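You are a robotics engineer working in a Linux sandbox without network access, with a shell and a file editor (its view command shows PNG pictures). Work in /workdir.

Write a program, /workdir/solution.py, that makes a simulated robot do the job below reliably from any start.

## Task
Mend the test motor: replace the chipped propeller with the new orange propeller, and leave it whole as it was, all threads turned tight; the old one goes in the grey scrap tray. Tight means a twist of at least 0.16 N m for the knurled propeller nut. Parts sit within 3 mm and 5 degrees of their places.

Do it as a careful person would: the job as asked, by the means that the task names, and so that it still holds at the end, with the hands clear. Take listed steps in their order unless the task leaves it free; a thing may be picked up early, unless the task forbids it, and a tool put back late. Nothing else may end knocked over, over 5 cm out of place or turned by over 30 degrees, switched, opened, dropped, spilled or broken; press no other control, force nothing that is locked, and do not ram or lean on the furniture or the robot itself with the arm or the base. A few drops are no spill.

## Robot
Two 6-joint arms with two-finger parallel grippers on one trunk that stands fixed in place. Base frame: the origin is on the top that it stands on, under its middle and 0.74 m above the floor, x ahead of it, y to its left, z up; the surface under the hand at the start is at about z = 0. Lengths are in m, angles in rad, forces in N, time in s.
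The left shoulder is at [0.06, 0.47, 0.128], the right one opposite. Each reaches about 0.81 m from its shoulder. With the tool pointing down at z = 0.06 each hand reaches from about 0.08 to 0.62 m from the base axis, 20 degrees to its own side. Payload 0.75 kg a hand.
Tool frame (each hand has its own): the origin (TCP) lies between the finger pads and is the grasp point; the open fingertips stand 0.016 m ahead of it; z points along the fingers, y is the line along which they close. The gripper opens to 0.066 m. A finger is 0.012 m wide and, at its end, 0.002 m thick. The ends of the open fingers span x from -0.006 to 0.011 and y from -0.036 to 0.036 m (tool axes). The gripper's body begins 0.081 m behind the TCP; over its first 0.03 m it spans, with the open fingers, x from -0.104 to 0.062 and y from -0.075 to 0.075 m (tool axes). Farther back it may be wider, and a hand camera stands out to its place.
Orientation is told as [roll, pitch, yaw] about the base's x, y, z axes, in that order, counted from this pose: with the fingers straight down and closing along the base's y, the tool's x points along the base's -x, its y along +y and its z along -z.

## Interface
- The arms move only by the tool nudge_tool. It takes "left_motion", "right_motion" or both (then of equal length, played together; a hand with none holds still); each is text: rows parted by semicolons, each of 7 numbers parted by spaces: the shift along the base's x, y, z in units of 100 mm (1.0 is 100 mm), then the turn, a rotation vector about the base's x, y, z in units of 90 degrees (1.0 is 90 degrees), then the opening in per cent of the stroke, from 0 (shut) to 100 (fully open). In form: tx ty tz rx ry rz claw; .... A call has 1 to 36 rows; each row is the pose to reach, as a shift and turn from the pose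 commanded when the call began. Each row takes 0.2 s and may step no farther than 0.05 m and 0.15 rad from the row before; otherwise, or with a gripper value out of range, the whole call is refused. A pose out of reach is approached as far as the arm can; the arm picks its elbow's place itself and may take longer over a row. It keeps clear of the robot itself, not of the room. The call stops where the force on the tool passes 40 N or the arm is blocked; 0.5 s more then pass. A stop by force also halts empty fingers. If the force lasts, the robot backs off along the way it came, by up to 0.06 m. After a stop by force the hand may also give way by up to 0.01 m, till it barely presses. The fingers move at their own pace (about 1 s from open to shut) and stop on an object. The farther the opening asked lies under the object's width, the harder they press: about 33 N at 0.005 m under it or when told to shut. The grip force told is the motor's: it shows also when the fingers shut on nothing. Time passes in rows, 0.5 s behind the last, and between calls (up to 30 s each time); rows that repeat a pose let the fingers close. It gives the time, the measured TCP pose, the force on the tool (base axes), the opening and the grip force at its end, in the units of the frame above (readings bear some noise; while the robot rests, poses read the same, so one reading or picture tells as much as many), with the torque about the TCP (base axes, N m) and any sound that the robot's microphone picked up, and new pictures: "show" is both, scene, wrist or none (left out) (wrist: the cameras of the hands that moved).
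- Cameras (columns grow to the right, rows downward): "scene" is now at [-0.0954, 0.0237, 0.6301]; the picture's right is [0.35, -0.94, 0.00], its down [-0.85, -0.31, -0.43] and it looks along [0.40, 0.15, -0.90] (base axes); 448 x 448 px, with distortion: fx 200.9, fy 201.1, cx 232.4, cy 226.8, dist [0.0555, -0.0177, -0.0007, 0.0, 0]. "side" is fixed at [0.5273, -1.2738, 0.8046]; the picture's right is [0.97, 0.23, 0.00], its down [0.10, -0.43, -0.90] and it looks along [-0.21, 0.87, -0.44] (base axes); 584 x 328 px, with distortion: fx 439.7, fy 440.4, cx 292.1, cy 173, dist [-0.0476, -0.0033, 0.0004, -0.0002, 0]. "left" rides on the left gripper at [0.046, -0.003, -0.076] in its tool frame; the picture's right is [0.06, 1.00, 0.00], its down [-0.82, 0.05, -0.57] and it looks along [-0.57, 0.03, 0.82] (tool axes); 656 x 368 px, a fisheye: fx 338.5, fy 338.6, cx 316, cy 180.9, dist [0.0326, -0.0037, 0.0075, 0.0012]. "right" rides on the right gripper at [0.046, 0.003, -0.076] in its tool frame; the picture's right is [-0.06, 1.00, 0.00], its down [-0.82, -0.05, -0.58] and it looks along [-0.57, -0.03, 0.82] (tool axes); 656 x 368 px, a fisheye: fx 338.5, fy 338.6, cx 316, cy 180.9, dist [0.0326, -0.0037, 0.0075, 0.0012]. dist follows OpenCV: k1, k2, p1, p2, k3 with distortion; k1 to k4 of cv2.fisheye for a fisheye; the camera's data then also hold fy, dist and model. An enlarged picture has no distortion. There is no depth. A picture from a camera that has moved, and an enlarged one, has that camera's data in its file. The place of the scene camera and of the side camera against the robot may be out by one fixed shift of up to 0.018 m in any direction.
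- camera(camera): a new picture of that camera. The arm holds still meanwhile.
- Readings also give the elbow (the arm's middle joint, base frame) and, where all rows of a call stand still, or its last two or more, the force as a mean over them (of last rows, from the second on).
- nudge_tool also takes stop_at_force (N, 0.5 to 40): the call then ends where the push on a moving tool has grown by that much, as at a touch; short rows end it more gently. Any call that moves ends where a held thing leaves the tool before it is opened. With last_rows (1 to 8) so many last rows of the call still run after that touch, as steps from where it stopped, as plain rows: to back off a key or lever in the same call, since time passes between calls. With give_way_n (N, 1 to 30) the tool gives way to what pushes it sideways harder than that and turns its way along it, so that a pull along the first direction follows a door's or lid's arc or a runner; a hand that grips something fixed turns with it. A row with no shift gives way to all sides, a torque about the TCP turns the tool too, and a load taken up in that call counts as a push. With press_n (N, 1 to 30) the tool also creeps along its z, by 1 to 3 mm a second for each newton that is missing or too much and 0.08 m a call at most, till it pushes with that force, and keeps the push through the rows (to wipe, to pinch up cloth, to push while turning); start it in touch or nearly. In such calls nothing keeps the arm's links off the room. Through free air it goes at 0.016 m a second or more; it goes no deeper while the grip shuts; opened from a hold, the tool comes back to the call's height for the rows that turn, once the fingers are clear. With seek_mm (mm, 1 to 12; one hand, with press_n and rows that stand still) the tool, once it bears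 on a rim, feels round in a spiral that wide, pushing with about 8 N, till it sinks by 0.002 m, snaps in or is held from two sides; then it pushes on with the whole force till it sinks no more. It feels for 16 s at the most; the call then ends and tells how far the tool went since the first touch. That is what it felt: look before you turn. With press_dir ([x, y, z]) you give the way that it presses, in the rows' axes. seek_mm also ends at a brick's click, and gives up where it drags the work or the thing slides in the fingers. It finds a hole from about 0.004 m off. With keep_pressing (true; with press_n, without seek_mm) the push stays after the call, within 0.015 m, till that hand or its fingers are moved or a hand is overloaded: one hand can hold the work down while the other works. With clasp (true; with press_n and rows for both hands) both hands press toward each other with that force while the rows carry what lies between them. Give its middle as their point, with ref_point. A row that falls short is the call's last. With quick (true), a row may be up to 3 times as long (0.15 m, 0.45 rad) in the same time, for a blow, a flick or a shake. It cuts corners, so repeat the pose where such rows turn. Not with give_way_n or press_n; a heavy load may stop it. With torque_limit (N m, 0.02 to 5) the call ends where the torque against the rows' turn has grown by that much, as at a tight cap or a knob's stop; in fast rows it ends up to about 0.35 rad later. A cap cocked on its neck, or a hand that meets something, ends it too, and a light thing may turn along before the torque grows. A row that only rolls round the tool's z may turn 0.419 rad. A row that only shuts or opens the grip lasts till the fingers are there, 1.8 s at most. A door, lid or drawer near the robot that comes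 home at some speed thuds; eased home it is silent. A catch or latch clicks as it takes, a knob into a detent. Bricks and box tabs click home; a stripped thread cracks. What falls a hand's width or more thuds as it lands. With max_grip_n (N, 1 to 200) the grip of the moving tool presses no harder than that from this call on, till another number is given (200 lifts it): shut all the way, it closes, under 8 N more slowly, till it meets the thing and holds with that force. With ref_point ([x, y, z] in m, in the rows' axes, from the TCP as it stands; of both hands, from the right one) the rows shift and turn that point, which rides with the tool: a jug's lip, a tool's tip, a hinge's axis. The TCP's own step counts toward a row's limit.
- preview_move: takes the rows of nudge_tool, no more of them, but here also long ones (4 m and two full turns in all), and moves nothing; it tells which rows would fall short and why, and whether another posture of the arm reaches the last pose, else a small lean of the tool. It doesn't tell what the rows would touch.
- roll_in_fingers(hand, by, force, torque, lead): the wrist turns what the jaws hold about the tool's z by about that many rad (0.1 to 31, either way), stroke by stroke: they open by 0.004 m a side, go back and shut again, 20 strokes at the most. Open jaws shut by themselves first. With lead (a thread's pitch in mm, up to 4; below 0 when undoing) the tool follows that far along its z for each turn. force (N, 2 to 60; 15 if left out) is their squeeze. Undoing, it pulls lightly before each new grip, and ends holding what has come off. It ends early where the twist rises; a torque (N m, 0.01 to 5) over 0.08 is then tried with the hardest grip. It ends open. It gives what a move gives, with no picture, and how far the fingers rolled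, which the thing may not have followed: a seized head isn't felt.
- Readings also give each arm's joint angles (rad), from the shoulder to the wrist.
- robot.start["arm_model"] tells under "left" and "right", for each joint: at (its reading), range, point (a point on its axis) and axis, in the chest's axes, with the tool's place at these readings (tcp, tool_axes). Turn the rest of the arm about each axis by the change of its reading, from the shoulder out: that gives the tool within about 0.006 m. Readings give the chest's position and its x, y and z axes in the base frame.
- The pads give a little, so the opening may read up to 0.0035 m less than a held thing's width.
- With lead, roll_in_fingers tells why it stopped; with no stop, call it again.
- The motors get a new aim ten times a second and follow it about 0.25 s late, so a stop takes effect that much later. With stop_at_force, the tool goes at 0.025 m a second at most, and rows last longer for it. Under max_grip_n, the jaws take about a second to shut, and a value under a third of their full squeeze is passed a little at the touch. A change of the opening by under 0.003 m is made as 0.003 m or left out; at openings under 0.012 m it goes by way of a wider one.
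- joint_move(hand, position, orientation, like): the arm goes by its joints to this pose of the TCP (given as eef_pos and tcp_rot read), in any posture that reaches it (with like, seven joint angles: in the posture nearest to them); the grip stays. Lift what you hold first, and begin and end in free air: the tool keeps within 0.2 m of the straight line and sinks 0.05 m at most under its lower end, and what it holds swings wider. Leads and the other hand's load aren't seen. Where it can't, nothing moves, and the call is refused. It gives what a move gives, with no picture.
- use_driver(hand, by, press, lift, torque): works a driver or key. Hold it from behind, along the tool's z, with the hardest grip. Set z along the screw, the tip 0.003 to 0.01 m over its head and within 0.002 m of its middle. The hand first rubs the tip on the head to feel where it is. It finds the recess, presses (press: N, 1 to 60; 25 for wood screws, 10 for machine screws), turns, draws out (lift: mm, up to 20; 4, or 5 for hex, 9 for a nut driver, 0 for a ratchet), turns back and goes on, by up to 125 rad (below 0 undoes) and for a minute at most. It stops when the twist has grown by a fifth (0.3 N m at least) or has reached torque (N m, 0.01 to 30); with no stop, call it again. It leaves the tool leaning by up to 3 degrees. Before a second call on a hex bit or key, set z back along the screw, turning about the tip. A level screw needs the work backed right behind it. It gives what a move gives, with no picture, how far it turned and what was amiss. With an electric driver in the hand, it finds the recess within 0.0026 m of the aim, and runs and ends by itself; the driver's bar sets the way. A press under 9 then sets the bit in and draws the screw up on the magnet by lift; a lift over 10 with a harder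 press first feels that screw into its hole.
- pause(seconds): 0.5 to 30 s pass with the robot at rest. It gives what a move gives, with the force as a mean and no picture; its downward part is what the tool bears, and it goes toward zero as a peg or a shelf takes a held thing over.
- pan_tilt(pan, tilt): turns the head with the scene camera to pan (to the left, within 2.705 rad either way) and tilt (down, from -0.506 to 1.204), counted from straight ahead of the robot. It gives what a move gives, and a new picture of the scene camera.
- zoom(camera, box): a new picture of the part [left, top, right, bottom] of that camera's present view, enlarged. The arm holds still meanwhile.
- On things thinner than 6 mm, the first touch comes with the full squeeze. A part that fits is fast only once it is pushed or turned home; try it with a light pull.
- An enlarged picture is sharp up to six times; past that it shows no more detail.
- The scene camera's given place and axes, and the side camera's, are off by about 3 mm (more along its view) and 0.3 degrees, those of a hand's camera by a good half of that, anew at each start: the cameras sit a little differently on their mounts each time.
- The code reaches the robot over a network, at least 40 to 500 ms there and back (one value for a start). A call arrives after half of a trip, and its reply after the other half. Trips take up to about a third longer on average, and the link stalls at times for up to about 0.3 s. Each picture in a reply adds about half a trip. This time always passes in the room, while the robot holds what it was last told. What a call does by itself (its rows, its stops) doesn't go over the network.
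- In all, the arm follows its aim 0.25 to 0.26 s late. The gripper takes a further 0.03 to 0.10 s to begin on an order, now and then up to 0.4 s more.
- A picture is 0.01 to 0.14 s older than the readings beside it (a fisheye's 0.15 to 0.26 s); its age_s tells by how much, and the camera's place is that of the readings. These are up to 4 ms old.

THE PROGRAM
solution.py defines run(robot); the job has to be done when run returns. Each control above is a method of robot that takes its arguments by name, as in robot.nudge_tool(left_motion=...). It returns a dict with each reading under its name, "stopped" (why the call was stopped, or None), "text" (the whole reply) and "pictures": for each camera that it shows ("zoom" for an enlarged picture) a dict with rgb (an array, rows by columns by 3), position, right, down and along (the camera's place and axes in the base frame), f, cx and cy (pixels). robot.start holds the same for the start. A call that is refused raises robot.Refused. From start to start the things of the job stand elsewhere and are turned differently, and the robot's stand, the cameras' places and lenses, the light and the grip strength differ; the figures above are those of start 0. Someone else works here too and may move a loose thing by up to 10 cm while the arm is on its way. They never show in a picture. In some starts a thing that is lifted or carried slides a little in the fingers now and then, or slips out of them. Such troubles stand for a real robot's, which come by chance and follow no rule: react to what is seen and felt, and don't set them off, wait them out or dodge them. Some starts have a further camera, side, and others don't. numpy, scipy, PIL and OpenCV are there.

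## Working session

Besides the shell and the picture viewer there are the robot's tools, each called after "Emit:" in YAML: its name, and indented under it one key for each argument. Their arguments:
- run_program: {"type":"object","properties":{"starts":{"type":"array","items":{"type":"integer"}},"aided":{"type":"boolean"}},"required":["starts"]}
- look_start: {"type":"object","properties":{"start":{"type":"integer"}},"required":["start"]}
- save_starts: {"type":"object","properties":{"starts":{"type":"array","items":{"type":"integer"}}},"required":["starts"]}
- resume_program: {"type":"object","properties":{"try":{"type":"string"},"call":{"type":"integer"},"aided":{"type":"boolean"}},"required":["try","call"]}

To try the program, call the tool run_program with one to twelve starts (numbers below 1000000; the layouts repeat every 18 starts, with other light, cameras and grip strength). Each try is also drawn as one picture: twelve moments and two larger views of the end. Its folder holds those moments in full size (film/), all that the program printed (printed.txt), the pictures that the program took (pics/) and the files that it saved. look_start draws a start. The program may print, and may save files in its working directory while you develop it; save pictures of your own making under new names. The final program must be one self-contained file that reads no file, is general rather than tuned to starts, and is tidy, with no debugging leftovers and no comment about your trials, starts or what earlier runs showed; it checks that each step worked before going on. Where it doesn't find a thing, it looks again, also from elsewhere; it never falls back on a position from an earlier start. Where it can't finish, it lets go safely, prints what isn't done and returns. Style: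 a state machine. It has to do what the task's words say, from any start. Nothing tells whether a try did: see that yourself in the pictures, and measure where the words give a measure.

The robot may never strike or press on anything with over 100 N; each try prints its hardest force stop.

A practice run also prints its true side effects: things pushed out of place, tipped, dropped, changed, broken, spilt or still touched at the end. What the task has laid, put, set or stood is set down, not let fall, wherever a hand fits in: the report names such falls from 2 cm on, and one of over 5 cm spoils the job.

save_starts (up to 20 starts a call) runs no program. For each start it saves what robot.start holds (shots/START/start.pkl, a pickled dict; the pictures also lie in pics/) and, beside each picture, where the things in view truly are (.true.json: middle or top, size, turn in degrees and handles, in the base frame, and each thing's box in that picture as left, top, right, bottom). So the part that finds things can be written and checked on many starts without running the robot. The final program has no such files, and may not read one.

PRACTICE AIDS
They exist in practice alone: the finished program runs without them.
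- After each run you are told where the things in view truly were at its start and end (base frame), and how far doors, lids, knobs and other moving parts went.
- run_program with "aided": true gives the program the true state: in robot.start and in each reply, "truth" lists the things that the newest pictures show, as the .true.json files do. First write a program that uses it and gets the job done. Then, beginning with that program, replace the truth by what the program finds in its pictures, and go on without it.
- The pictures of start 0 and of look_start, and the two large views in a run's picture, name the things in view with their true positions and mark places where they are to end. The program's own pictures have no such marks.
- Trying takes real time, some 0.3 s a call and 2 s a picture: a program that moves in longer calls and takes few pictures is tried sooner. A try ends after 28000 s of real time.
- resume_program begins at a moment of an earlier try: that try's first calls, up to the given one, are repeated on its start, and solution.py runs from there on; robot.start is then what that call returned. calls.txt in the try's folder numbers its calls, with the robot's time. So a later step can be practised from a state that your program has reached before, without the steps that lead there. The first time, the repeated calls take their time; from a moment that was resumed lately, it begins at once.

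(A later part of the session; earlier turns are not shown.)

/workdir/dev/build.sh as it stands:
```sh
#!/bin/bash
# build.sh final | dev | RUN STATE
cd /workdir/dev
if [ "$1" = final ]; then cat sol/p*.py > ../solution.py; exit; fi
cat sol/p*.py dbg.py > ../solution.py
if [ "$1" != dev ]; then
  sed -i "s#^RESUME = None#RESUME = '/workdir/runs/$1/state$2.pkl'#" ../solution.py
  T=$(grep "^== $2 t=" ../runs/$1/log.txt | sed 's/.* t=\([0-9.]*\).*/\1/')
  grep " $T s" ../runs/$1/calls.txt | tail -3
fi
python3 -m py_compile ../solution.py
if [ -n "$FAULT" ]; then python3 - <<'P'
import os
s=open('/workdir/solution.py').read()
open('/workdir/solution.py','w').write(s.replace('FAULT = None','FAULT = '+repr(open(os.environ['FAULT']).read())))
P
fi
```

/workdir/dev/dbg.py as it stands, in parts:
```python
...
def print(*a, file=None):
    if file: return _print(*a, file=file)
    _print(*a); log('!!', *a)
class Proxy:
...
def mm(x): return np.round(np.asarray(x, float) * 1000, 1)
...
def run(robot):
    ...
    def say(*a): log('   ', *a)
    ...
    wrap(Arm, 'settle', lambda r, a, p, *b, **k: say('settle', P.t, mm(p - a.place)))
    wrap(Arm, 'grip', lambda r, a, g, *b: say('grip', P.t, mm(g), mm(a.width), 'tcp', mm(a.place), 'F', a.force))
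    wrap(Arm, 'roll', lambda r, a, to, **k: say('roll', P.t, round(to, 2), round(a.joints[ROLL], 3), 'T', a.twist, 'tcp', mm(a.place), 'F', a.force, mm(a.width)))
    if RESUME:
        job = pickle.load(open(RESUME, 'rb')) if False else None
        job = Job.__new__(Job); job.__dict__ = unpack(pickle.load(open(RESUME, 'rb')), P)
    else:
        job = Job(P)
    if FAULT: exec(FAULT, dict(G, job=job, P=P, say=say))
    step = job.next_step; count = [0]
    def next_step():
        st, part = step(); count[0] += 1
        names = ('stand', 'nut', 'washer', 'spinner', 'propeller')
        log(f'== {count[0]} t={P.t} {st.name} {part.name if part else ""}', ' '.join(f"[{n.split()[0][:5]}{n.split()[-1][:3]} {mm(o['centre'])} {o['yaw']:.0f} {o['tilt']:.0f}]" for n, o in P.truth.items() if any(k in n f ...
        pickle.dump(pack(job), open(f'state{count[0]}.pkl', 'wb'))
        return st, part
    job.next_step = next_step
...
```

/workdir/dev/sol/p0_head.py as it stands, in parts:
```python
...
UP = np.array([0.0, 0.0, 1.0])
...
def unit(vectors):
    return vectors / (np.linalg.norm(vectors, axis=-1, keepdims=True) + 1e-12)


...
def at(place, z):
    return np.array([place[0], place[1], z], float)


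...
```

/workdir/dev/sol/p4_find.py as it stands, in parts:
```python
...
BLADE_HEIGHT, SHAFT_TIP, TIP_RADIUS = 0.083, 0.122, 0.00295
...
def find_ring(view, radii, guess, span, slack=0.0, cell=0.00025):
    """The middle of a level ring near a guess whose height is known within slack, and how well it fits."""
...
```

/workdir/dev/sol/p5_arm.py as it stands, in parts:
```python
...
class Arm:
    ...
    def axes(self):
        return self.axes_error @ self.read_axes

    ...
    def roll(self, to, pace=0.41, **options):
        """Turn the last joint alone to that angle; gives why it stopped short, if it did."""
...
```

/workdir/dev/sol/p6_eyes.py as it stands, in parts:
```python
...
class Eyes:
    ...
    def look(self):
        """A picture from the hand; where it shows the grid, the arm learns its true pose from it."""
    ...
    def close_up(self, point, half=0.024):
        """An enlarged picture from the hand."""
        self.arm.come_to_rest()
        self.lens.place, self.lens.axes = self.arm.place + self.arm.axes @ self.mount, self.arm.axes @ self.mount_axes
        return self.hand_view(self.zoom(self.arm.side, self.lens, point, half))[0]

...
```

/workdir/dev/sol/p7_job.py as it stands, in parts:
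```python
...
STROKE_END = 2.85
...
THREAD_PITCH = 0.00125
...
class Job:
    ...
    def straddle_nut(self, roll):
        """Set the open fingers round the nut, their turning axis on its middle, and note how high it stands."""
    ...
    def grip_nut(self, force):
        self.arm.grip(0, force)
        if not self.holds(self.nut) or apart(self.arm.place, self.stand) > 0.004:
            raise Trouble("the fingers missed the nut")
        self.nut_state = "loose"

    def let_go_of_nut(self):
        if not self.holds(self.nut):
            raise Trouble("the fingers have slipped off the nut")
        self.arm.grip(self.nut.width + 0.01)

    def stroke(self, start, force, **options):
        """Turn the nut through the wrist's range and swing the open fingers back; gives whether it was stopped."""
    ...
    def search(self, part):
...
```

Emit:
run_program:
  starts: [500,501,502,503,504,505,506,507,508,509,510,511]

```text
start 500: the program ran to its end; ended at 922 s after 642 calls; force stops 0; side effects: none; picture: runs/067_start500/film.png
truly, at the start (base frame, m): motor test stand middle [0.411, 0.073, 0.061], turned -110.0 degrees; orange propeller middle [0.337, 0.238, 0.006], turned -176.0 degrees; white spinner cone middle [0.411, 0.073, 0.115], turned -110.0 degrees; chipped propeller middle [0.414, 0.082, 0.083], turned -110.0 degrees; scrap top [0.285, -0.098, 0.004], turned -77.0 degrees; grey scrap tray middle [0.285, -0.098, 0.011], turned -77.0 degrees; yellow supply lead middle [0.316, -0.251, 0.003]; yellow plug middle [0.355, -0.29, 0.006], turned -90.0 degrees; leaflet middle [0.624, -0.004, 0.133], turned -88.0 degrees; white plug middle [0.374, -0.343, 0.006], turned -90.0 degrees; white lead middle [0.279, -0.395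, 0.002]; white plug middle [0.374, -0.447, 0.006], turned -90.0 degrees
truly, at the end (base frame, m): motor test stand middle [0.409, 0.074, 0.061], turned -110.0 degrees; orange propeller middle [0.41, 0.073, 0.083], turned 70.0 degrees; white spinner cone middle [0.409, 0.074, 0.115], turned -108.0 degrees; chipped propeller middle [0.274, -0.104, 0.01], turned 13.0 degrees; scrap top [0.285, -0.098, 0.004], turned -77.0 degrees; white lead middle [0.279, -0.395, 0.002]; white plug middle [0.374, -0.447, 0.006], turned -90.0 degrees; red plug middle [0.378, -0.493, 0.006], turned -90.0 degrees; white plug middle [0.374, -0.343, 0.006], turned -90.0 degrees; yellow plug middle [0.355, -0.29, 0.006], turned -90.0 degrees; yellow supply lead middle [0.316, -0.251, 0.003]; purple hard-case pack middle [0.472, -0.625, 0.028], turned -90.0 degrees; grey scrap tray middle [0.285, -0.098, 0.011], turned -77.0 degrees
PICK_UP (washer): it is not where it was
The motor is mended.

start 501: the program ran to its end; ended at 779 s after 570 calls; force stops 0; side effects: none; picture: runs/067_start501/film.png
truly, at the start (base frame, m): motor test stand middle [0.382, 0.099, 0.061], turned -67.0 degrees; orange propeller middle [0.33, 0.285, 0.006], turned 151.0 degrees; white spinner cone middle [0.382, 0.099, 0.115], turned -67.0 degrees; chipped propeller middle [0.379, 0.108, 0.083], turned -67.0 degrees; scrap top [0.263, -0.123, 0.004], turned -76.0 degrees; grey scrap tray middle [0.263, -0.123, 0.011], turned -76.0 degrees; yellow supply lead middle [0.316, -0.25, 0.003]; yellow plug middle [0.355, -0.29, 0.006], turned -90.0 degrees; leaflet middle [0.618, 0.097, 0.133], turned -86.0 degrees; white plug middle [0.375, -0.343, 0.006], turned -90.0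 degrees; white lead middle [0.279, -0.395, 0.002]
truly, at the end (base frame, m): motor test stand middle [0.381, 0.1, 0.061], turned -67.0 degrees; orange propeller middle [0.382, 0.099, 0.083], turned -67.0 degrees; white spinner cone middle [0.381, 0.1, 0.115], turned -66.0 degrees; chipped propeller middle [0.274, -0.123, 0.01], turned -163.0 degrees; scrap top [0.263, -0.123, 0.004], turned -76.0 degrees; white lead middle [0.279, -0.395, 0.002]; white plug middle [0.375, -0.447, 0.006], turned -90.0 degrees; red plug middle [0.378, -0.493, 0.006], turned -90.0 degrees; white plug middle [0.375, -0.343, 0.006], turned -90.0 degrees; yellow plug middle [0.355, -0.29, 0.006], turned -90.0 degrees; yellow supply lead middle [0.316, -0.25, 0.003]; purple hard-case pack middle [0.472, -0.625, 0.028], turned -90.0 degrees; grey scrap tray middle [0.263, -0.123, 0.011], turned -76.0 degrees
The motor is mended.

start 502: the program ran to its end; ended at 754 s after 580 calls; force stops 0; side effects: none; picture: runs/067_start502/film.png
truly, at the start (base frame, m): motor test stand middle [0.348, 0.085, 0.061], turned -90.0 degrees; orange propeller middle [0.346, 0.27, 0.006], turned 148.0 degrees; white spinner cone middle [0.348, 0.085, 0.115], turned -90.0 degrees; chipped propeller middle [0.348, 0.094, 0.083], turned -90.0 degrees; scrap top [0.265, -0.099, 0.004], turned -92.0 degrees; grey scrap tray middle [0.265, -0.099, 0.011], turned -92.0 degrees; yellow supply lead middle [0.316, -0.251, 0.003]; yellow plug middle [0.355, -0.29, 0.006], turned -90.0 degrees; leaflet middle [0.612, 0.149, 0.133], turned -93.0 degrees; white plug middle [0.374, -0.343, 0.006], turned -90.0 degrees
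truly, at the end (base frame, m): motor test stand middle [0.346, 0.087, 0.061], turned -90.0 degrees; orange propeller middle [0.346, 0.087, 0.083], turned -90.0 degrees; white spinner cone middle [0.346, 0.087, 0.115], turned -89.0 degrees; chipped propeller middle [0.276, -0.103, 0.01], turned -180.0 degrees; scrap top [0.266, -0.098, 0.004], turned -92.0 degrees; white lead middle [0.279, -0.395, 0.002]; white plug middle [0.374, -0.447, 0.006], turned -90.0 degrees; red plug middle [0.378, -0.493, 0.006], turned -90.0 degrees; white plug middle [0.374, -0.343, 0.006], turned -90.0 degrees; yellow plug middle [0.355, -0.29, 0.006], turned -90.0 degrees; yellow supply lead middle [0.316, -0.251, 0.003]; purple hard-case pack middle [0.472, -0.625, 0.028], turned -90.0 degrees; grey scrap tray middle [0.266, -0.098, 0.011], turned -92.0 degrees
The motor is mended.

start 503: the program ran to its end; ended at 897 s after 580 calls; force stops 0; side effects: none; picture: runs/067_start503/film.png
truly, at the start (base frame, m): motor test stand middle [0.265, 0.255, 0.061], turned -146.0 degrees; orange propeller middle [0.412, 0.281, 0.006], turned 99.0 degrees; white spinner cone middle [0.265, 0.255, 0.115], turned -146.0 degrees; chipped propeller middle [0.273, 0.26, 0.083], turned -146.0 degrees; scrap top [0.342, 0.029, 0.004], turned -102.0 degrees; purple hard-case pack middle [0.472, -0.525, 0.028], turned -90.0 degrees; red plug middle [0.378, -0.393, 0.006], turned -90.0 degrees; white plug middle [0.374, -0.347, 0.006], turned -90.0 degrees; white lead middle [0.279, -0.295, 0.002]; white plug middle [0.374, -0.243, 0.006], turned -90.0 degrees; yellow plug middle [0.355, -0.19, 0.006], turned -90.0 degrees; yellow supply lead middle [0.316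, -0.151, 0.003]; green receiver battery middle [0.358, -0.85, 0.015], turned -6.0 degrees; leaflet middle [0.617, 0.147, 0.133], turned -90.0 degrees
truly, at the end (base frame, m): motor test stand middle [0.264, 0.255, 0.061], turned -146.0 degrees; orange propeller middle [0.265, 0.255, 0.083], turned 35.0 degrees; white spinner cone middle [0.264, 0.255, 0.115], turned -160.0 degrees; chipped propeller middle [0.349, 0.023, 0.01], turned 167.0 degrees; scrap top [0.342, 0.029, 0.004], turned -102.0 degrees; purple hard-case pack middle [0.472, -0.525, 0.028], turned -90.0 degrees; red plug middle [0.378, -0.393, 0.006], turned -90.0 degrees; white plug middle [0.374, -0.347, 0.006], turned -90.0 degrees; white lead middle [0.279, -0.295, 0.002]; white plug middle [0.374, -0.243, 0.006], turned -90.0 degrees; yellow plug middle [0.355, -0.19, 0.006], turned -90.0 degrees; yellow supply lead middle [0.316, -0.151, 0.003]; green receiver battery middle [0.358, -0.85, 0.015], turned -6.0 degrees
PICK_UP (spinner): it is not where it was
The motor is mended.

start 504: the program ran to its end; ended at 889 s after 597 calls; force stops 0; side effects: none; picture: runs/067_start504/film.png
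truly, at the start (base frame, m): motor test stand middle [0.325, 0.084, 0.061], turned -130.0 degrees; orange propeller middle [0.293, 0.359, 0.006], turned -160.0 degrees; white spinner cone middle [0.325, 0.084, 0.115], turned -130.0 degrees; chipped propeller middle [0.331, 0.091, 0.083], turned -130.0 degrees; scrap top [0.219, -0.121, 0.004], turned -94.0 degrees; grey scrap tray middle [0.219, -0.121, 0.011], turned -94.0 degrees; yellow supply lead middle [0.266, -0.251, 0.003]; leaflet middle [0.573, 0.117, 0.133], turned -95.0 degrees; yellow plug middle [0.305, -0.29, 0.006], turned -90.0 degrees; white plug middle [0.324, -0.343, 0.006], turned -90.0 degrees; white lead middle [0.229, -0.395, 0.002]
truly, at the end (base frame, m): motor test stand middle [0.325, 0.084, 0.061], turned -130.0 degrees; orange propeller middle [0.325, 0.084, 0.083], turned 51.0 degrees; white spinner cone middle [0.325, 0.084, 0.115], turned -128.0 degrees; chipped propeller middle [0.229, -0.123, 0.01], turned 177.0 degrees; scrap top [0.219, -0.121, 0.004], turned -94.0 degrees; white plug middle [0.324, -0.447, 0.006], turned -90.0 degrees; white lead middle [0.229, -0.395, 0.002]; red plug middle [0.328, -0.493, 0.006], turned -90.0 degrees; white plug middle [0.324, -0.343, 0.006], turned -90.0 degrees; yellow plug middle [0.305, -0.29, 0.006], turned -90.0 degrees; yellow supply lead middle [0.266, -0.251, 0.003]; purple hard-case pack middle [0.422, -0.625, 0.028], turned -90.0 degrees; grey scrap tray middle [0.219, -0.121, 0.011], turned -94.0 degrees
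The motor is mended.

start 505: the program ran to its end; ended at 788 s after 592 calls; force stops 0; side effects: none; picture: runs/067_start505/film.png
truly, at the start (base frame, m): motor test stand middle [0.273, 0.125, 0.061], turned -114.0 degrees; orange propeller middle [0.361, 0.307, 0.006], turned -30.0 degrees; white spinner cone middle [0.273, 0.125, 0.115], turned -114.0 degrees; chipped propeller middle [0.277, 0.134, 0.083], turned -114.0 degrees; scrap top [0.241, -0.099, 0.004], turned -62.0 degrees; red plug middle [0.378, -0.493, 0.006], turned -90.0 degrees; white plug middle [0.374, -0.447, 0.006], turned -90.0 degrees; white plug middle [0.374, -0.343, 0.006], turned -90.0 degrees; purple hard-case pack middle [0.472, -0.625, 0.028], turned -90.0 degrees; white lead middle [0.279, -0.395, 0.002]; yellow plug middle [0.355, -0.29, 0.006], turned -90.0 degrees; yellow supply lead middle [0.316, -0.251, 0.003]; leaflet middle [0.621, 0.043, 0.133], turned -93.0 degrees
truly, at the end (base frame, m): motor test stand middle [0.272, 0.126, 0.061], turned -114.0 degrees; orange propeller middle [0.272, 0.126, 0.083], turned 66.0 degrees; white spinner cone middle [0.272, 0.126, 0.115], turned -102.0 degrees; chipped propeller middle [0.252, -0.097, 0.01], turned -151.0 degrees; scrap top [0.241, -0.099, 0.004], turned -62.0 degrees; red plug middle [0.378, -0.493, 0.006], turned -90.0 degrees; white plug middle [0.374, -0.447, 0.006], turned -90.0 degrees; white plug middle [0.374, -0.343, 0.006], turned -90.0 degrees; white lead middle [0.279, -0.395, 0.002]; purple hard-case pack middle [0.472, -0.625, 0.028], turned -90.0 degrees; yellow plug middle [0.355, -0.29, 0.006], turned -90.0 degrees; yellow supply lead middle [0.316, -0.251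, 0.003]
The motor is mended.

start 506: the program ran to its end; ended at 873 s after 565 calls; force stops 0; side effects: none; picture: runs/067_start506/film.png
truly, at the start (base frame, m): motor test stand middle [0.376, 0.106, 0.061], turned -44.0 degrees; orange propeller middle [0.288, 0.234, 0.006], turned 177.0 degrees; white spinner cone middle [0.376, 0.106, 0.115], turned -44.0 degrees; chipped propeller middle [0.369, 0.113, 0.083], turned -44.0 degrees; scrap top [0.215, -0.078, 0.004], turned -105.0 degrees; grey scrap tray middle [0.215, -0.078, 0.011], turned -105.0 degrees; yellow supply lead middle [0.266, -0.201, 0.003]; yellow plug middle [0.305, -0.24, 0.006], turned -90.0 degrees; white plug middle [0.324, -0.293, 0.006], turned -90.0 degrees; leaflet middle [0.593, 0.125, 0.133], turned -91.0 degrees; white lead middle [0.229, -0.345, 0.002]; white plug middle [0.324, -0.397, 0.006], turned -90.0 degrees
truly, at the end (base frame, m): motor test stand middle [0.376, 0.106, 0.061], turned -44.0 degrees; orange propeller middle [0.375, 0.106, 0.083], turned -44.0 degrees; white spinner cone middle [0.376, 0.106, 0.115], turned -44.0 degrees; chipped propeller middle [0.224, -0.082, 0.01], turned 165.0 degrees; scrap top [0.215, -0.078, 0.004], turned -105.0 degrees; red plug middle [0.328, -0.443, 0.006], turned -90.0 degrees; white plug middle [0.324, -0.397, 0.006], turned -90.0 degrees; white lead middle [0.229, -0.345, 0.002]; white plug middle [0.324, -0.293, 0.006], turned -90.0 degrees; purple hard-case pack middle [0.422, -0.575, 0.028], turned -90.0 degrees; yellow plug middle [0.305, -0.24, 0.006], turned -90.0 degrees; yellow supply lead middle [0.266, -0.201, 0.003]; grey scrap tray middle [0.215, -0.078, 0.011], turned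 -105.0 degrees
The motor is mended.

start 507: the program ran to its end; ended at 1204 s after 961 calls; force stops 0; side effects: none; picture: runs/067_start507/film.png
truly, at the start (base frame, m): motor test stand middle [0.255, 0.153, 0.061], turned -86.0 degrees; orange propeller middle [0.361, 0.317, 0.006], turned 153.0 degrees; white spinner cone middle [0.255, 0.153, 0.115], turned -86.0 degrees; chipped propeller middle [0.254, 0.163, 0.083], turned -86.0 degrees; scrap top [0.226, -0.038, 0.004], turned -87.0 degrees; white plug middle [0.324, -0.447, 0.006], turned -90.0 degrees; red plug middle [0.328, -0.493, 0.006], turned -90.0 degrees; purple hard-case pack middle [0.422, -0.625, 0.028], turned -90.0 degrees; white plug middle [0.324, -0.343, 0.006], turned -90.0 degrees; white lead middle [0.229, -0.395, 0.002]; yellow plug middle [0.305, -0.29, 0.006], turned -90.0 degrees; yellow supply lead middle [0.266, -0.251, 0.003]
truly, at the end (base frame, m): motor test stand middle [0.254, 0.154, 0.061], turned -86.0 degrees; orange propeller middle [0.254, 0.153, 0.083], turned -87.0 degrees; white spinner cone middle [0.254, 0.154, 0.115], turned -84.0 degrees; chipped propeller middle [0.234, -0.041, 0.01], turned -178.0 degrees; scrap top [0.226, -0.038, 0.004], turned -87.0 degrees; white plug middle [0.324, -0.447, 0.006], turned -90.0 degrees; red plug middle [0.328, -0.493, 0.006], turned -90.0 degrees; purple hard-case pack middle [0.422, -0.625, 0.028], turned -90.0 degrees; white plug middle [0.324, -0.343, 0.006], turned -90.0 degrees; white lead middle [0.229, -0.395, 0.002]; yellow plug middle [0.305, -0.29, 0.006], turned -90.0 degrees; yellow supply lead middle [0.266, -0.251, 0.003]
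The new propeller is not straight, so it has to come off again.
The motor is mended.

start 508: the program ran to its end; ended at 724 s after 609 calls; force stops 0; side effects: none; picture: runs/067_start508/film.png
truly, at the start (base frame, m): motor test stand middle [0.431, 0.086, 0.061], turned -88.0 degrees; orange propeller middle [0.457, 0.284, 0.006], turned -99.0 degrees; white spinner cone middle [0.431, 0.086, 0.115], turned -88.0 degrees; chipped propeller middle [0.431, 0.096, 0.083], turned -88.0 degrees; scrap top [0.287, -0.06, 0.004], turned -97.0 degrees; grey scrap tray middle [0.287, -0.06, 0.011], turned -97.0 degrees; yellow supply lead middle [0.316, -0.25, 0.003]; yellow plug middle [0.355, -0.29, 0.006], turned -90.0 degrees; leaflet middle [0.636, -0.004, 0.133], turned -87.0 degrees; white plug middle [0.375, -0.343, 0.006], turned -90.0 degrees; white lead middle [0.279, -0.395, 0.002]; white plug middle [0.375, -0.447, 0.006], turned -90.0 degrees
truly, at the end (base frame, m): motor test stand middle [0.426, 0.09, 0.061], turned -89.0 degrees; orange propeller middle [0.426, 0.089, 0.083], turned 91.0 degrees; white spinner cone middle [0.426, 0.09, 0.115], turned -87.0 degrees; chipped propeller middle [0.296, -0.065, 0.01], turned 173.0 degrees; scrap top [0.288, -0.06, 0.004], turned -97.0 degrees; white lead middle [0.279, -0.395, 0.002]; white plug middle [0.375, -0.447, 0.006], turned -90.0 degrees; red plug middle [0.378, -0.493, 0.006], turned -90.0 degrees; white plug middle [0.375, -0.343, 0.006], turned -90.0 degrees; yellow plug middle [0.355, -0.29, 0.006], turned -90.0 degrees; yellow supply lead middle [0.316, -0.25, 0.003]; purple hard-case pack middle [0.472, -0.625, 0.028], turned -90.0 degrees
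The motor is mended.

start 509: the program ran to its end; ended at 875 s after 653 calls; force stops 0; side effects: none; picture: runs/067_start509/film.png
truly, at the start (base frame, m): motor test stand middle [0.388, 0.048, 0.061], turned -82.0 degrees; orange propeller middle [0.255, 0.214, 0.006], turned 178.0 degrees; white spinner cone middle [0.388, 0.048, 0.115], turned -82.0 degrees; chipped propeller middle [0.386, 0.058, 0.083], turned -82.0 degrees; scrap top [0.194, -0.119, 0.004], turned -84.0 degrees; grey scrap tray middle [0.194, -0.119, 0.011], turned -84.0 degrees; yellow supply lead middle [0.266, -0.251, 0.003]; yellow plug middle [0.305, -0.29, 0.006], turned -90.0 degrees; white plug middle [0.324, -0.343, 0.006], turned -90.0 degrees; leaflet middle [0.597, 0.072, 0.133], turned -92.0 degrees; white lead middle [0.229, -0.395, 0.002]
truly, at the end (base frame, m): motor test stand middle [0.387, 0.049, 0.061], turned -82.0 degrees; orange propeller middle [0.387, 0.048, 0.083], turned -83.0 degrees; white spinner cone middle [0.387, 0.049, 0.115], turned -88.0 degrees; chipped propeller middle [0.205, -0.123, 0.01], turned -173.0 degrees; scrap top [0.194, -0.119, 0.004], turned -84.0 degrees; white plug middle [0.324, -0.447, 0.006], turned -90.0 degrees; white lead middle [0.229, -0.395, 0.002]; red plug middle [0.328, -0.493, 0.006], turned -90.0 degrees; white plug middle [0.324, -0.343, 0.006], turned -90.0 degrees; yellow plug middle [0.305, -0.29, 0.006], turned -90.0 degrees; yellow supply lead middle [0.266, -0.251, 0.003]; purple hard-case pack middle [0.422, -0.625, 0.028], turned -90.0 degrees; grey scrap tray middle [0.194, -0.119, 0.011], turned -84.0 degrees
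PICK_UP (nut): a move was stopped (stopped in row 5 (left hand): the held thing left the tool; the commanded pose is now the measured one)
The motor is mended.

start 510: the program ran to its end; ended at 650 s after 574 calls; force stops 0; side effects: none; picture: runs/067_start510/film.png
truly, at the start (base frame, m): motor test stand middle [0.289, 0.057, 0.061], turned -107.0 degrees; orange propeller middle [0.254, 0.212, 0.006], turned 178.0 degrees; white spinner cone middle [0.289, 0.057, 0.115], turned -107.0 degrees; chipped propeller middle [0.292, 0.067, 0.083], turned -107.0 degrees; scrap top [0.272, -0.092, 0.004], turned -94.0 degrees; grey scrap tray middle [0.272, -0.092, 0.011], turned -94.0 degrees; yellow supply lead middle [0.316, -0.251, 0.003]; leaflet middle [0.629, 0.174, 0.133], turned -85.0 degrees; yellow plug middle [0.355, -0.29, 0.006], turned -90.0 degrees; white plug middle [0.374, -0.343, 0.006], turned -90.0 degrees; white lead middle [0.279, -0.395, 0.002]
truly, at the end (base frame, m): motor test stand middle [0.286, 0.062, 0.061], turned -108.0 degrees; orange propeller middle [0.286, 0.063, 0.083], turned -108.0 degrees; white spinner cone middle [0.286, 0.062, 0.115], turned -107.0 degrees; chipped propeller middle [0.281, -0.096, 0.01], turned 176.0 degrees; scrap top [0.272, -0.092, 0.004], turned -94.0 degrees; white lead middle [0.279, -0.395, 0.002]; white plug middle [0.374, -0.447, 0.006], turned -90.0 degrees; red plug middle [0.378, -0.493, 0.006], turned -90.0 degrees; white plug middle [0.374, -0.343, 0.006], turned -90.0 degrees; yellow plug middle [0.355, -0.29, 0.006], turned -90.0 degrees; yellow supply lead middle [0.316, -0.251, 0.003]; purple hard-case pack middle [0.472, -0.625, 0.028], turned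 -90.0 degrees; grey scrap tray middle [0.272, -0.092, 0.011], turned -94.0 degrees
The motor is mended.

start 511: the program ran to its end; ended at 757 s after 600 calls; force stops 0; side effects: none; picture: runs/067_start511/film.png
truly, at the start (base frame, m): motor test stand middle [0.315, 0.146, 0.061], turned -25.0 degrees; orange propeller middle [0.296, 0.281, 0.006], turned -6.0 degrees; white spinner cone middle [0.315, 0.146, 0.115], turned -25.0 degrees; chipped propeller middle [0.306, 0.151, 0.083], turned -25.0 degrees; scrap top [0.201, -0.063, 0.004], turned -83.0 degrees; grey scrap tray middle [0.201, -0.063, 0.011], turned -83.0 degrees; yellow supply lead middle [0.266, -0.201, 0.003]; leaflet middle [0.561, 0.04, 0.133], turned -88.0 degrees; yellow plug middle [0.305, -0.24, 0.006], turned -90.0 degrees; white plug middle [0.324, -0.293, 0.006], turned -90.0 degrees; white lead middle [0.229, -0.345, 0.002]
truly, at the end (base frame, m): motor test stand middle [0.315, 0.147, 0.061], turned -25.0 degrees; orange propeller middle [0.314, 0.147, 0.083], turned 154.0 degrees; white spinner cone middle [0.315, 0.147, 0.115], turned -15.0 degrees; chipped propeller middle [0.212, -0.065, 0.01], turned -174.0 degrees; scrap top [0.201, -0.063, 0.004], turned -83.0 degrees; red plug middle [0.328, -0.443, 0.006], turned -90.0 degrees; white plug middle [0.324, -0.397, 0.006], turned -90.0 degrees; white lead middle [0.229, -0.345, 0.002]; white plug middle [0.324, -0.293, 0.006], turned -90.0 degrees; purple hard-case pack middle [0.422, -0.575, 0.028], turned -90.0 degrees; yellow plug middle [0.305, -0.24, 0.006], turned -90.0 degrees; yellow supply lead middle [0.266, -0.201, 0.003]
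PICK_UP (washer): it is not where it was
The motor is mended.
```

```bash
cd /workdir/dev; cat > t_creep.py <<'P'
import re,glob,numpy as np,math,sys
from collections import defaultdict
rows=[]
for f in sorted(glob.glob('/workdir/runs/05[1-5]*/log.txt')+glob.glob('/workdir/runs/065*/log.txt')):
    st=None; tips=[]; mount=None
    for l in open(f):
        if l.startswith('== '): st=' '.join(l.split()[3:5]).replace('[motorsta','').strip()
        m=re.match(r'\s+tip \[([^\]]*)\] d .*\] ([\d.]+)',l)
        if m and float(m[2])>0.6: tips.append((st,np.array([float(x) for x in m[1].split()])))
        m=re.search(r'stance \[([^\]]*)\] mount \[([^\]]*)\]',l)
        if m: mount=m[2].split(); stance=m[1].split()
        m=re.search(r'look \S+ True \[[^\]]*\] \[([^\]]*)\]',l)
        if m and st and st.startswith('SCREW'): ax=m[1].split()
    if len(tips)<15: continue
    rad=tips[0][1]-[77,465]; R=np.linalg.norm(rad); rad/=R; tan=np.array([-rad[1],rad[0]])
    d=defaultdict(lambda:np.zeros(2))
    for (s,a),(s2,b) in zip(tips,tips[1:]): d[s]+=[(b-a)@rad,(b-a)@tan]
    tot=tips[-1][1]-tips[0][1]
    print(f.split('/')[3][4:],'R%d'%R,'tot %5.1f %5.1f'%(tot@rad,tot@tan),' U %5.1f %5.1f'%tuple(d['UNSCREW nut']),' S %5.1f %5.1f'%tuple(d['SCREW_ON nut']),'mount',*mount,'ax',*ax, {k:np.round(v,1).tolist() for k,v in d.items() if 'SCREW' not in k and np.hypot(*v)>1.2})
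P
python3 t_creep.py | sort -k4 -n | cut -c1-170
```

```text
start143 R296 tot -10.3  -1.1  U  -1.1   1.3  S  -9.0  -1.8 mount -0.1 0.4 0.9 ax 1. 0.7 -3.2 {}
start138 R455 tot  -6.4  -1.1  U  -1.6   0.2  S  -5.1  -0.9 mount -1.3 0.2 -0.3 ax -2.6 4.3 5.2 {}
start165 R371 tot  -6.2  -1.9  U  -1.5   0.2  S  -4.8  -1.9 mount 1.9 1. -1.5 ax 1.5 -1.4 2.4 {}
start408 R455 tot  -5.5  -1.0  U  -2.3   0.1  S  -3.2  -1.1 mount 0.9 1.2 -2.1 ax -2.7 4.2 4.8 {}
start167 R533 tot  -3.2   0.2  U  -1.6   0.9  S  -1.5  -0.5 mount -2.9 -0.9 0.6 ax 2.7 -1.5 0. {}
start131 R533 tot  -2.8  -1.4  U   0.3   0.0  S  -3.1  -1.0 mount -1. 1.1 2.7 ax 2.8 -1.8 -0. {}
start160 R480 tot  -2.8  -0.3  U  -0.1   0.6  S  -2.7  -0.6 mount -1.7 -0.3 0.9 ax -1.5 -1.8 0.6 {}
start158 R529 tot  -2.7  -0.3  U  -1.2   0.9  S  -0.9  -0.7 mount 0.4 1.3 -0.7 ax -2.6 -3.5 -0.5 {}
start150 R471 tot  -2.6   0.3  U  -1.0   0.4  S  -1.9  -0.5 mount -0.7 -0.6 -1.1 ax -1.2 0.1 1.3 {}
start148 R533 tot  -2.3  -0.1  U  -0.1   0.4  S  -1.8  -0.6 mount 0.1 1.3 -0.6 ax -1.6 1.1 -3.2 {}
start156 R455 tot  -2.3  -0.2  U  -0.0   0.1  S  -2.3  -0.7 mount -1.7 1.8 2.4 ax -2.9 4.1 4.7 {}
start411 R491 tot  -2.1  -0.9  U  -0.2   0.2  S  -1.8  -1.0 mount -1.1 1. 1.6 ax -0.8 -0.1 4.2 {}
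start139 R431 tot  -1.6  -0.1  U  -0.2   0.2  S  -1.8  -0.2 mount -1.4 0.4 2.1 ax -0.3 -2.2 6.3 {}
start400 R533 tot  -1.5   0.0  U  -0.3   0.6  S  -0.7  -0.2 mount -1.2 0.8 -1.1 ax -1.5 0.9 -3. {}
start144 R467 tot  -1.3   0.0  U  -0.5   0.3  S  -1.2  -0.0 mount 2.1 -0.9 -6. ax -0.5 3.3 3.8 {}
start163 R404 tot  -1.1   0.5  U  -0.2   0.4  S  -0.7   0.3 mount -2.7 0.4 1.8 ax -0.1 -1.5 3.1 {}
start141 R491 tot  -1.0  -0.1  U  -0.4   0.2  S  -0.6  -0.2 mount 0.3 -0.3 1.1 ax -1. 0.4 4.2 {}
start146 R481 tot  -1.0  -1.2  U   0.0  -0.1  S  -0.9  -0.8 mount -0.5 -0.3 1.2 ax -1.7 2.2 -0.1 {}
start157 R432 tot  -0.9   0.5  U  -0.7   0.8  S  -0.5   0.1 mount -1.7 -0.3 1.6 ax -0. -2.1 6.7 {}
start132 R471 tot  -0.7   0.2  U  -0.3   0.2  S  -0.5  -0.2 mount 0.1 -0.6 0.6 ax -1.4 -0.2 1.2 {}
start142 R480 tot  -0.7   0.1  U   0.3   0.5  S  -0.8  -0.2 mount -0.2 0.2 0.5 ax -1.5 -1.8 0.4 {}
start136 R452 tot  -0.6   0.1  U  -0.2   0.0  S  -0.2   0.0 mount -1.2 0.9 0.5 ax -0.1 -0.9 0.4 {}
start402 R471 tot  -0.6   0.4  U  -0.5   0.6  S  -0.3  -0.1 mount 0.5 0.2 -0.8 ax -1.3 0.2 1.3 {}
start154 R452 tot  -0.5   0.2  U  -0.0   0.4  S  -0.1  -0.2 mount -1.1 -0.9 3.5 ax -0.3 -0.8 0.6 {}
start153 R539 tot  -0.4   0.6  U   0.2   0.5  S  -0.0   0.1 mount 0.9 -0.7 0.7 ax -1.4 -1.4 -2.2 {}
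start407 R420 tot  -0.4   0.8  U  -0.2   0.4  S  -0.2   0.5 mount -1. 0.7 0.4 ax 2.1 0. 0.6 {}
start149 R533 tot  -0.3   0.1  U   0.1   0.6  S   0.0   0.0 mount 1.8 1.3 1.9 ax -1.6 1.1 -3.2 {}
start404 R502 tot  -0.3  -0.3  U  -0.0   0.3  S  -0.3  -0.4 mount 0.7 0.7 0. ax -0.8 1.1 0.2 {}
start145 R404 tot  -0.2   0.4  U  -0.1   0.3  S  -0.3   0.2 mount -0.1 -0.3 -2.6 ax -0.1 -1.6 2.9 {}
start151 R411 tot  -0.2  -0.5  U   0.0  -0.0  S   0.4  -0.6 mount 1.4 0.3 0.5 ax 3.8 -3.4 -1.4 {}
start409 R431 tot  -0.2   0.0  U  -0.0   0.3  S  -0.3   0.1 mount -0.3 1.3 -0.1 ax -0. -2.3 6.5 {}
start137 R420 tot  -0.1   0.5  U  -0.1   0.2  S   0.0   0.0 mount 0.5 -0.3 -0.3 ax -0.1 -0.9 0.4 {}
start152 R502 tot  -0.1   0.3  U  -0.3  -0.0  S  -0.0   0.1 mount 2.1 0.1 -3.8 ax -0.6 1.3 0.1 {}
start155 R420 tot  -0.0   0.7  U  -0.2   0.5  S   0.3   0.2 mount -1.1 0.1 -0.4 ax 2. -0.2 0.5 {}
start161 R296 tot   0.0   0.8  U   0.0   0.9  S   0.3   0.4 mount 1.2 -0. -1.8 ax 1.4 0.7 -3. {}
start133 R411 tot   0.1  -0.1  U   0.1  -0.1  S   0.0   0.0 mount 0.3 2.8 1.5 ax -1.4 -0.2 1.2 {}
start134 R502 tot   0.3  -0.1  U   0.0   0.4  S   0.2  -0.4 mount 0.4 0.3 -4. ax -0.7 1.3 -0. {}
start159 R491 tot   0.5   0.3  U   0.1   0.2  S   0.2   0.1 mount 3.5 -0.7 0. ax -1. 0.1 4.2 {}
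start406 R452 tot   0.5   0.8  U   0.1  -0.1  S   0.6   0.3 mount -2.8 0.9 5.1 ax -0.1 -0.8 0.4 {}
start403 R411 tot   0.7  -0.3  U   0.4  -0.1  S   0.5  -0.5 mount 1.1 0.1 -2.9 ax 4.4 -3.3 -1.4 {}
start405 R571 tot   0.9   0.9  U  -0.3   0.7  S   1.1   0.3 mount 0.6 1.1 -0.5 ax -1.4 -1.3 -2.2 {}
start410 R529 tot   0.9   0.8  U   0.7   0.6  S   1.2   0.4 mount -0.8 -0.7 3. ax -2.5 -3.4 -0.4 {}
start140 R529 tot   1.2   0.3  U   0.9   0.7  S   1.1   0.2 mount -2.6 -1. 2.8 ax -2.6 -3.5 -0.4 {}
start135 R539 tot  49.9   0.7  U  51.4   1.0  S  -1.3  -0.0 mount 0.3 -0.2 -0.4 ax -1.2 -1.6 -2.2 {}
```

```bash
cd /workdir/dev; ls -d ../runs/*start143 ../runs/*start161; awk '/^== .*SCREW_ON/{f=1} /PICK_UP spinner/{f=0} f{print}' ../runs/054_start143/log.txt | grep -v onshaft | cut -c1-130 | head -64
```

```text
../runs/054_start143
../runs/055_start161
== 35 t=1043.3 SCREW_ON nut [motorsta [264. 256.  61.] -146 0] [orangpro [265. 256.  83.] 34 0] [whitecon [365. 129.  24.] -100 0]
    settle 1050.4 [-1.2 -0.8 -0.1]
    creep [-0.1  0.2 -0.5]
    look 1051.6 True [19.3 -2.4  1.5] [ 0.9  0.6 -3.2] tcp [281.8 254.5 149.7]
    tip [280.7 251.2] d [-0.8 -0.3] 0.91
    slide 1057.1 True [-0.2  0.3  0.9] z 116.1 F [ 1.5 -2.7  3.6]
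    look 1058.3 True [19.3 -2.2  2. ] [ 0.9  0.6 -3.2] tcp [280.8 251.2 116.3]
    tip [280.7 251.5] d [-0.   0.3] 0.86
    settle 1058.3 [-0.1  0.3 -1.3]
    grip 1061.8 0.0 25.1 tcp [281.  251.7 115.8] F [ 0.9 -0.7  2.2]
    roll 1067.2 -2.85 -2.844 T 0.06 tcp [281.3 250.  115.7] F [ 2.6 -3.7  1. ] 24.5
    grip 1068.5 36.0 35.5 tcp [281.6 250.8 115.7] F [-0.9  0.8 -1.3]
    roll 1072.0 2.85 2.83 T -0.07 tcp [281.1 250.5 115.9] F [0.2 0.3 0.8] 35.5
    look 1073.2 True [19.3 -2.4  1.4] [ 0.9  0.7 -3.2] tcp [281.1 250.2 115.3]
    tip [280.8 251.2] d [ 0.1 -0.2] 0.83
    settle 1075.1 [ 0.3 -0.3  1. ]
    grip 1076.9 0.0 24.7 tcp [280.6 251.9 113.7] F [ 2.3 -3.3  0.7]
    roll 1082.2 -2.85 -2.848 T 0.04 tcp [280.5 250.5 114. ] F [ 1.9 -3.  -0.2] 24.7
    grip 1083.5 36.0 35.7 tcp [280.8 251.  113.8] F [-0.9  0.2 -2. ]
    roll 1087.1 2.85 2.831 T 0.03 tcp [280.8 251.  113.9] F [ 1.8  0.  -0.6] 35.7
    look 1088.3 True [19.3 -2.4  1.5] [ 0.9  0.7 -3.2] tcp [280.8 251.  114. ]
    tip [280.2 251.4] d [-0.6  0.2] 0.8
    settle 1090.2 [ 0.2  0.4 -0.7]
    grip 1091.9 0.0 24.9 tcp [280.3 251.5 115.7] F [ 2.5 -1.  -1.3]
    roll 1096.6 -2.85 -2.85 T 0.04 tcp [279.8 250.7 115.7] F [ 4.4 -2.   0.6] 24.9
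    grip 1097.9 36.0 35.7 tcp [279.8 250.8 115.7] F [ 3.4 -3.   0. ]
    roll 1101.5 2.85 2.832 T -0.05 tcp [279.3 251.2 116.1] F [ 1.7 -1.5 -1. ] 35.7
    creep [ 0.1 -0.6  0.1]
    look 1102.7 True [19.4 -2.2  1.5] [ 0.9  0.7 -3.2] tcp [279.5 250.8 116.2]
    tip [280.2 251.7] d [-0.   0.3] 0.76
    settle 1104.6 [ 0.6 -0.2 -0.2]
    grip 1106.5 0.0 24.9 tcp [279.9 252.4 115.1] F [ 2.7 -0.5  0.8]
    roll 1111.5 -2.85 -2.848 T 0.07 tcp [278.  252.5 114.8] F [-2.7  2.4  0. ] 24.9
    grip 1112.8 36.0 35.7 tcp [278.  252.5 114.9] F [ 1.1 -1.1 -2.7]
    roll 1116.4 2.85 2.841 T -0.01 tcp [278.2 252.6 115.1] F [ 0.1  1.8 -2.6] 35.7
    look 1117.7 True [19.3 -2.3  1.7] [ 0.9  0.7 -3.2] tcp [278.2 252.5 115.4]
    tip [278.7 252.8] d [-1.5  1.1] 0.74
    settle 1119.6 [ 0.3  0.5 -0.7]
    grip 1121.3 0.0 24.9 tcp [278.9 252.7 115.7] F [ 3.7 -0.9  0.6]
    roll 1125.8 -2.85 -2.842 T 0.07 tcp [276.2 253.3 115.2] F [-5.1  1.9 -0.1] 24.9
    grip 1127.4 36.0 35.7 tcp [276.4 253.5 115.3] F [-0.4  0.1 -1.5]
    roll 1130.9 2.85 2.832 T 0.01 tcp [277.1 253.6 115.7] F [ 0.1 -0.8  0.3] 35.7
    look 1132.1 True [19.1 -2.4  1.5] [ 0.9  0.7 -3.2] tcp [276.9 253.5 115.5]
    tip [276.9 253.7] d [-1.8  0.9] 0.75
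    settle 1134.0 [0.  0.2 0.3]
    grip 1135.7 0.0 24.9 tcp [276.7 253.7 114.7] F [ 1.2 -0.4  0. ]
    roll 1145.5 -2.85 -2.846 T 0.04 tcp [274.6 254.2 114. ] F [-1.3 -0.4  0.5] 24.9
    grip 1146.8 36.0 35.7 tcp [275.5 254.6 114.3] F [ 2.7 -3.9 -0.9]
    roll 1150.3 2.85 2.828 T -0.02 tcp [275.6 254.7 114.5] F [ 3.1 -3.1 -0.2] 35.7
    look 1151.6 True [19.2 -2.2  1.6] [ 0.9  0.7 -3.2] tcp [275.7 254.9 114.6]
    tip [275.2 255. ] d [-1.7  1.3] 0.75
    settle 1155.3 [ 0.5 -0.2 -0.1]
    grip 1157.1 0.0 24.9 tcp [275.  255.3 115.1] F [2.1 0.  0.2]
      STOP 1162.3 nudge_tool stopped in row 16 (left hand): the torque grew by the amount asked; the commanded pose is now the mea
    roll 1162.3 -2.85 0.001 T -0.05 tcp [274.7 253.4 115.1] F [ 1.6 -1.5  3.5] 24.9
    grip 1164.6 36.0 35.7 tcp [274.7 253.3 115.2] F [-0.9  1.4 -1.7]
    roll 1166.7 2.85 2.842 T 0.02 tcp [275.  253.  115.4] F [-1.9  1.5 -1.7] 35.7
    look 1167.9 True [19.1 -2.2  1.6] [ 0.9  0.6 -3.2] tcp [275.  252.9 115.6]
    tip [272.4 256.4] d [-2.8  1.4] 0.66
!! SCREW_ON (nut): the motor does not show where it was
== 36 t=1170.5 SURVEY  [motorsta [256. 261.  61.] -149 0] [orangpro [257. 261.  83.] 31 0] [whitecon [365. 129.  24.] -100 0] [chi
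    grip 1173.3 66.0 65.7 tcp [276.9 251.7 184.9] F [ 2.  -1.1 -0.1]
    plate [257.7 259.1] 31.7 0.67
    plate [272.2 255.3] 31.6 0.68
```

```bash
cd /workdir/dev; cat f_stop.py | head -20; cat > f_creep.py <<'P'
arm=job.arm; nut=job.nut
rad=unit(at(job.stand-arm.shoulder-arm.place_error,0)); tan=np.cross(UP,rad); origin=job.stand.copy()
def rt(p): return np.round(1000*np.array([(p-origin)@rad,(p-origin)@tan]),1)
def probe(tag):
    job.eyes.look()
    v=job.eyes.close_up(at(job.stand,SHAFT_TIP-0.004)); top,sc=find_ring(v,[TIP_RADIUS],at(job.stand,SHAFT_TIP),0.005,cell=0.00015)
    say('PROBE',tag,'tip',rt(top),round(sc,2),'tcp',rt(arm.place),'read',rt(arm.read_place+E0),'inhand',mm(arm.axes.T@(top-arm.place))[:2],'Fr %.1f'%(arm.force@rad),'w',mm(arm.width))
E0=arm.place_error.copy()
def slow(start):
    job.straddle_nut(start); probe('open  ')
    job.grip_nut(15); probe('grip  ')
    for k in (1,2,3,4):
        arm.roll(start-start*k/2); probe('quart%d'%k)
    job.nut_rise-=start/math.pi*THREAD_PITCH
    job.let_go_of_nut(); probe('let go')
    arm.roll(start)
for i in range(3):
    job.straddle_nut(STROKE_END); job.stroke(STROKE_END,15)
slow(STROKE_END); slow(STROKE_END); slow(-STROKE_END)
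job.straddle_nut(STROKE_END)
for k in (0,1,2,3,4):
    arm.roll(STROKE_END-STROKE_END*k/2); probe('free%d'%k)
raise SystemExit
P
sed -i 's/^    if FAULT: exec(FAULT, dict(G, job=job, P=P, say=say))/    try:\n        if FAULT: exec(FAULT, dict(G, job=job, P=P, say=say, mm=mm))\n    except SystemExit: return/' dbg.py; FAULT=f_creep.py ./build.sh 054_start143 35
```

```text
def put_on(part): raise SystemExit
job.put_on = put_on
825 1043.3 s pause
```

Emit:
resume_program:
  try: "054_start143"
  call: 825
  aided: true

```text
start 143: the program ran to its end; ended at 1258 s after 182 calls; force stops 0; side effects: none; picture: runs/068_start143/film.png
truly, at the start (base frame, m): motor test stand middle [0.265, 0.255, 0.061], turned -146.0 degrees; orange propeller middle [0.412, 0.281, 0.006], turned 99.0 degrees; white spinner cone middle [0.265, 0.255, 0.115], turned -146.0 degrees; chipped propeller middle [0.273, 0.26, 0.083], turned -146.0 degrees; scrap top [0.342, 0.029, 0.004], turned -102.0 degrees; purple hard-case pack middle [0.472, -0.525, 0.028], turned -90.0 degrees; red plug middle [0.378, -0.393, 0.006], turned -90.0 degrees; white plug middle [0.374, -0.347, 0.006], turned -90.0 degrees; white lead middle [0.279, -0.295, 0.002]; white plug middle [0.374, -0.243, 0.006], turned -90.0 degrees; yellow plug middle [0.355, -0.19, 0.006], turned -90.0 degrees; yellow supply lead middle [0.316, -0.151, 0.003]; green receiver battery middle [0.358, -0.85, 0.015], turned -6.0 degrees
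truly, at the end (base frame, m): motor test stand middle [0.261, 0.257, 0.061], turned -147.0 degrees; orange propeller middle [0.262, 0.257, 0.083], turned 33.0 degrees; thick washer middle [0.261, 0.258, 0.093], turned 138.0 degrees; knurled propeller nut middle [0.261, 0.257, 0.107], turned 37.0 degrees; white spinner cone middle [0.365, 0.129, 0.024], turned -100.0 degrees; chipped propeller middle [0.348, 0.022, 0.01], turned 167.0 degrees; scrap top [0.342, 0.029, 0.004], turned -102.0 degrees; purple hard-case pack middle [0.472, -0.525, 0.028], turned -90.0 degrees; red plug middle [0.378, -0.393, 0.006], turned -90.0 degrees; white plug middle [0.374, -0.347, 0.006], turned -90.0 degrees; grey scrap tray middle [0.342, 0.029, 0.011], turned -102.0 degrees; white lead middle [0.279, -0.295, 0.002]; white plug middle [0.374, -0.243, 0.006], turned -90.0 degrees; yellow plug middle [0.355, -0.19, 0.006], turned -90.0 degrees; leaflet middle [0.617, 0.147, 0.133], turned -90.0 degrees; yellow supply lead middle [0.316, -0.151, 0.003]
```

```bash
cd /workdir/dev; R=$(ls -d ../runs/*_start143 | tail -1); echo $R; grep -E "PROBE|onshaft|!!" $R/log.txt | cut -c1-150
```

```text
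../runs/068_start143
    onshaft 119.2 0.81
    onshaft 117.7 0.74
    onshaft 116.8 0.72
    onshaft 115.6 0.7
    PROBE open   tip [-0.6 -0.8] 0.77 tcp [-0.2 -0.4] read [-1.  -0.5] inhand [-0.2  0.4] Fr -4.0 w 35.7
    PROBE grip   tip [-0.6 -0.7] 0.77 tcp [ 0.6 -0.8] read [-0.4 -0.9] inhand [-1.1  0.2] Fr 1.3 w 24.9
    PROBE quart1 tip [-0.4 -0.4] 0.75 tcp [ 0.5 -0.3] read [ 0.5 -0.1] inhand [0.3 0.8] Fr 1.4 w 24.9
    PROBE quart2 tip [ 0.  -0.3] 0.95 tcp [ 1.1 -0.4] read [ 1.  -1.3] inhand [1.  0.1] Fr 1.7 w 24.9
    PROBE quart3 tip [ 0.1 -0.9] 0.76 tcp [ 1.  -0.6] read [-0. -2.] inhand [-0.2 -0.9] Fr 4.0 w 24.7
    PROBE quart4 tip [ 0.4 -1.4] 0.75 tcp [ 0.9 -1.6] read [-0.8 -1.4] inhand [-0.5 -0.3] Fr -5.0 w 24.7
    PROBE let go tip [ 0.2 -1.3] 0.78 tcp [ 1.2 -1.3] read [-0.5 -1.3] inhand [-1.  -0.3] Fr -1.3 w 35.7
    onshaft 114.6 0.7
    PROBE open   tip [-0.8 -0.9] 0.75 tcp [-1.  -0.5] read [-2.  -0.5] inhand [0.3 0.3] Fr 5.7 w 35.7
    PROBE grip   tip [-1.1 -0.9] 0.77 tcp [-1.8 -0.6] read [-2.6 -0.6] inhand [0.7 0.1] Fr 3.5 w 24.9
    PROBE quart1 tip [-1.4 -0.7] 0.76 tcp [-0.1  1.2] read [-0.1  1.1] inhand [2.1 0.9] Fr 8.9 w 24.9
    PROBE quart2 tip [-2.4 -1.1] 0.94 tcp [-0.1 -1.1] read [-0.1 -2. ] inhand [ 2.2 -0. ] Fr 7.2 w 24.9
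    PROBE quart3 tip [-2.2 -1.6] 0.78 tcp [-0.9 -3.3] read [-1.9 -4.3] inhand [ 1.7 -1.2] Fr 3.8 w 24.9
    PROBE quart4 tip [-2.7 -2.3] 0.73 tcp [-3.  -2.8] read [-4.1 -2.6] inhand [ 0.2 -0.4] Fr -1.6 w 24.9
    PROBE let go tip [-2.8 -2.2] 0.75 tcp [-2.8 -2.6] read [-3.9 -2.6] inhand [-0.  -0.5] Fr 1.0 w 35.7
    onshaft 112.9 0.71
    PROBE open   tip [-2.4 -2.1] 0.77 tcp [-2.7 -2.1] read [-4.1 -2. ] inhand [0.3 0.2] Fr 1.4 w 47.9
    PROBE grip   tip [-2.2 -2.1] 0.74 tcp [-2.5 -2.6] read [-4.  -2.5] inhand [ 0.4 -0.4] Fr 0.3 w 24.9
    PROBE quart1 tip [-2.1 -1.6] 0.76 tcp [-1.3 -2.6] read [-2.4 -3.9] inhand [ 1.  -0.7] Fr 8.1 w 24.9
    PROBE quart2 tip [-2.4 -0.9] 0.95 tcp [-0.8 -0.9] read [-1.  -2.1] inhand [ 1.5 -0.2] Fr 6.9 w 24.9
    PROBE quart3 tip [-3.2 -1.1] 0.76 tcp [-2.5 -0.2] read [-2.3 -0.3] inhand [1.  0.5] Fr 5.8 w 24.9
    PROBE quart4 tip [-3.6 -1.6] 0.75 tcp [-3.2 -1.7] read [-3.8 -1.6] inhand [-0.3  0.1] Fr -0.0 w 24.9
    PROBE let go tip [-3.7 -1.6] 0.76 tcp [-3.1 -1.1] read [-3.8 -1.1] inhand [-0.3  0.6] Fr -0.9 w 35.7
    onshaft 114.7 0.71
    PROBE free0 tip [-3.3 -1.5] 0.77 tcp [-4.4 -1.7] read [-5.  -1.6] inhand [ 0.9 -0.5] Fr 3.5 w 47.9
    PROBE free1 tip [-3. -1.] 0.77 tcp [-4.9 -1.7] read [-5.1 -1.7] inhand [-1.  -1.7] Fr -0.0 w 47.9
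    PROBE free2 tip [-2.4 -1.1] 0.95 tcp [-5.  -0.3] read [-5.2 -1.2] inhand [-2.7 -0.6] Fr 2.9 w 47.9
    PROBE free3 tip [-2.4 -1.5] 0.87 tcp [-5.1  0.1] read [-5.9 -1. ] inhand [-1.9  2.6] Fr 2.3 w 47.9
    PROBE free4 tip [-2.6 -2.1] 0.8 tcp [-4.8 -0.9] read [-6.2 -1. ] inhand [1.8 1.7] Fr -0.9 w 47.9
```

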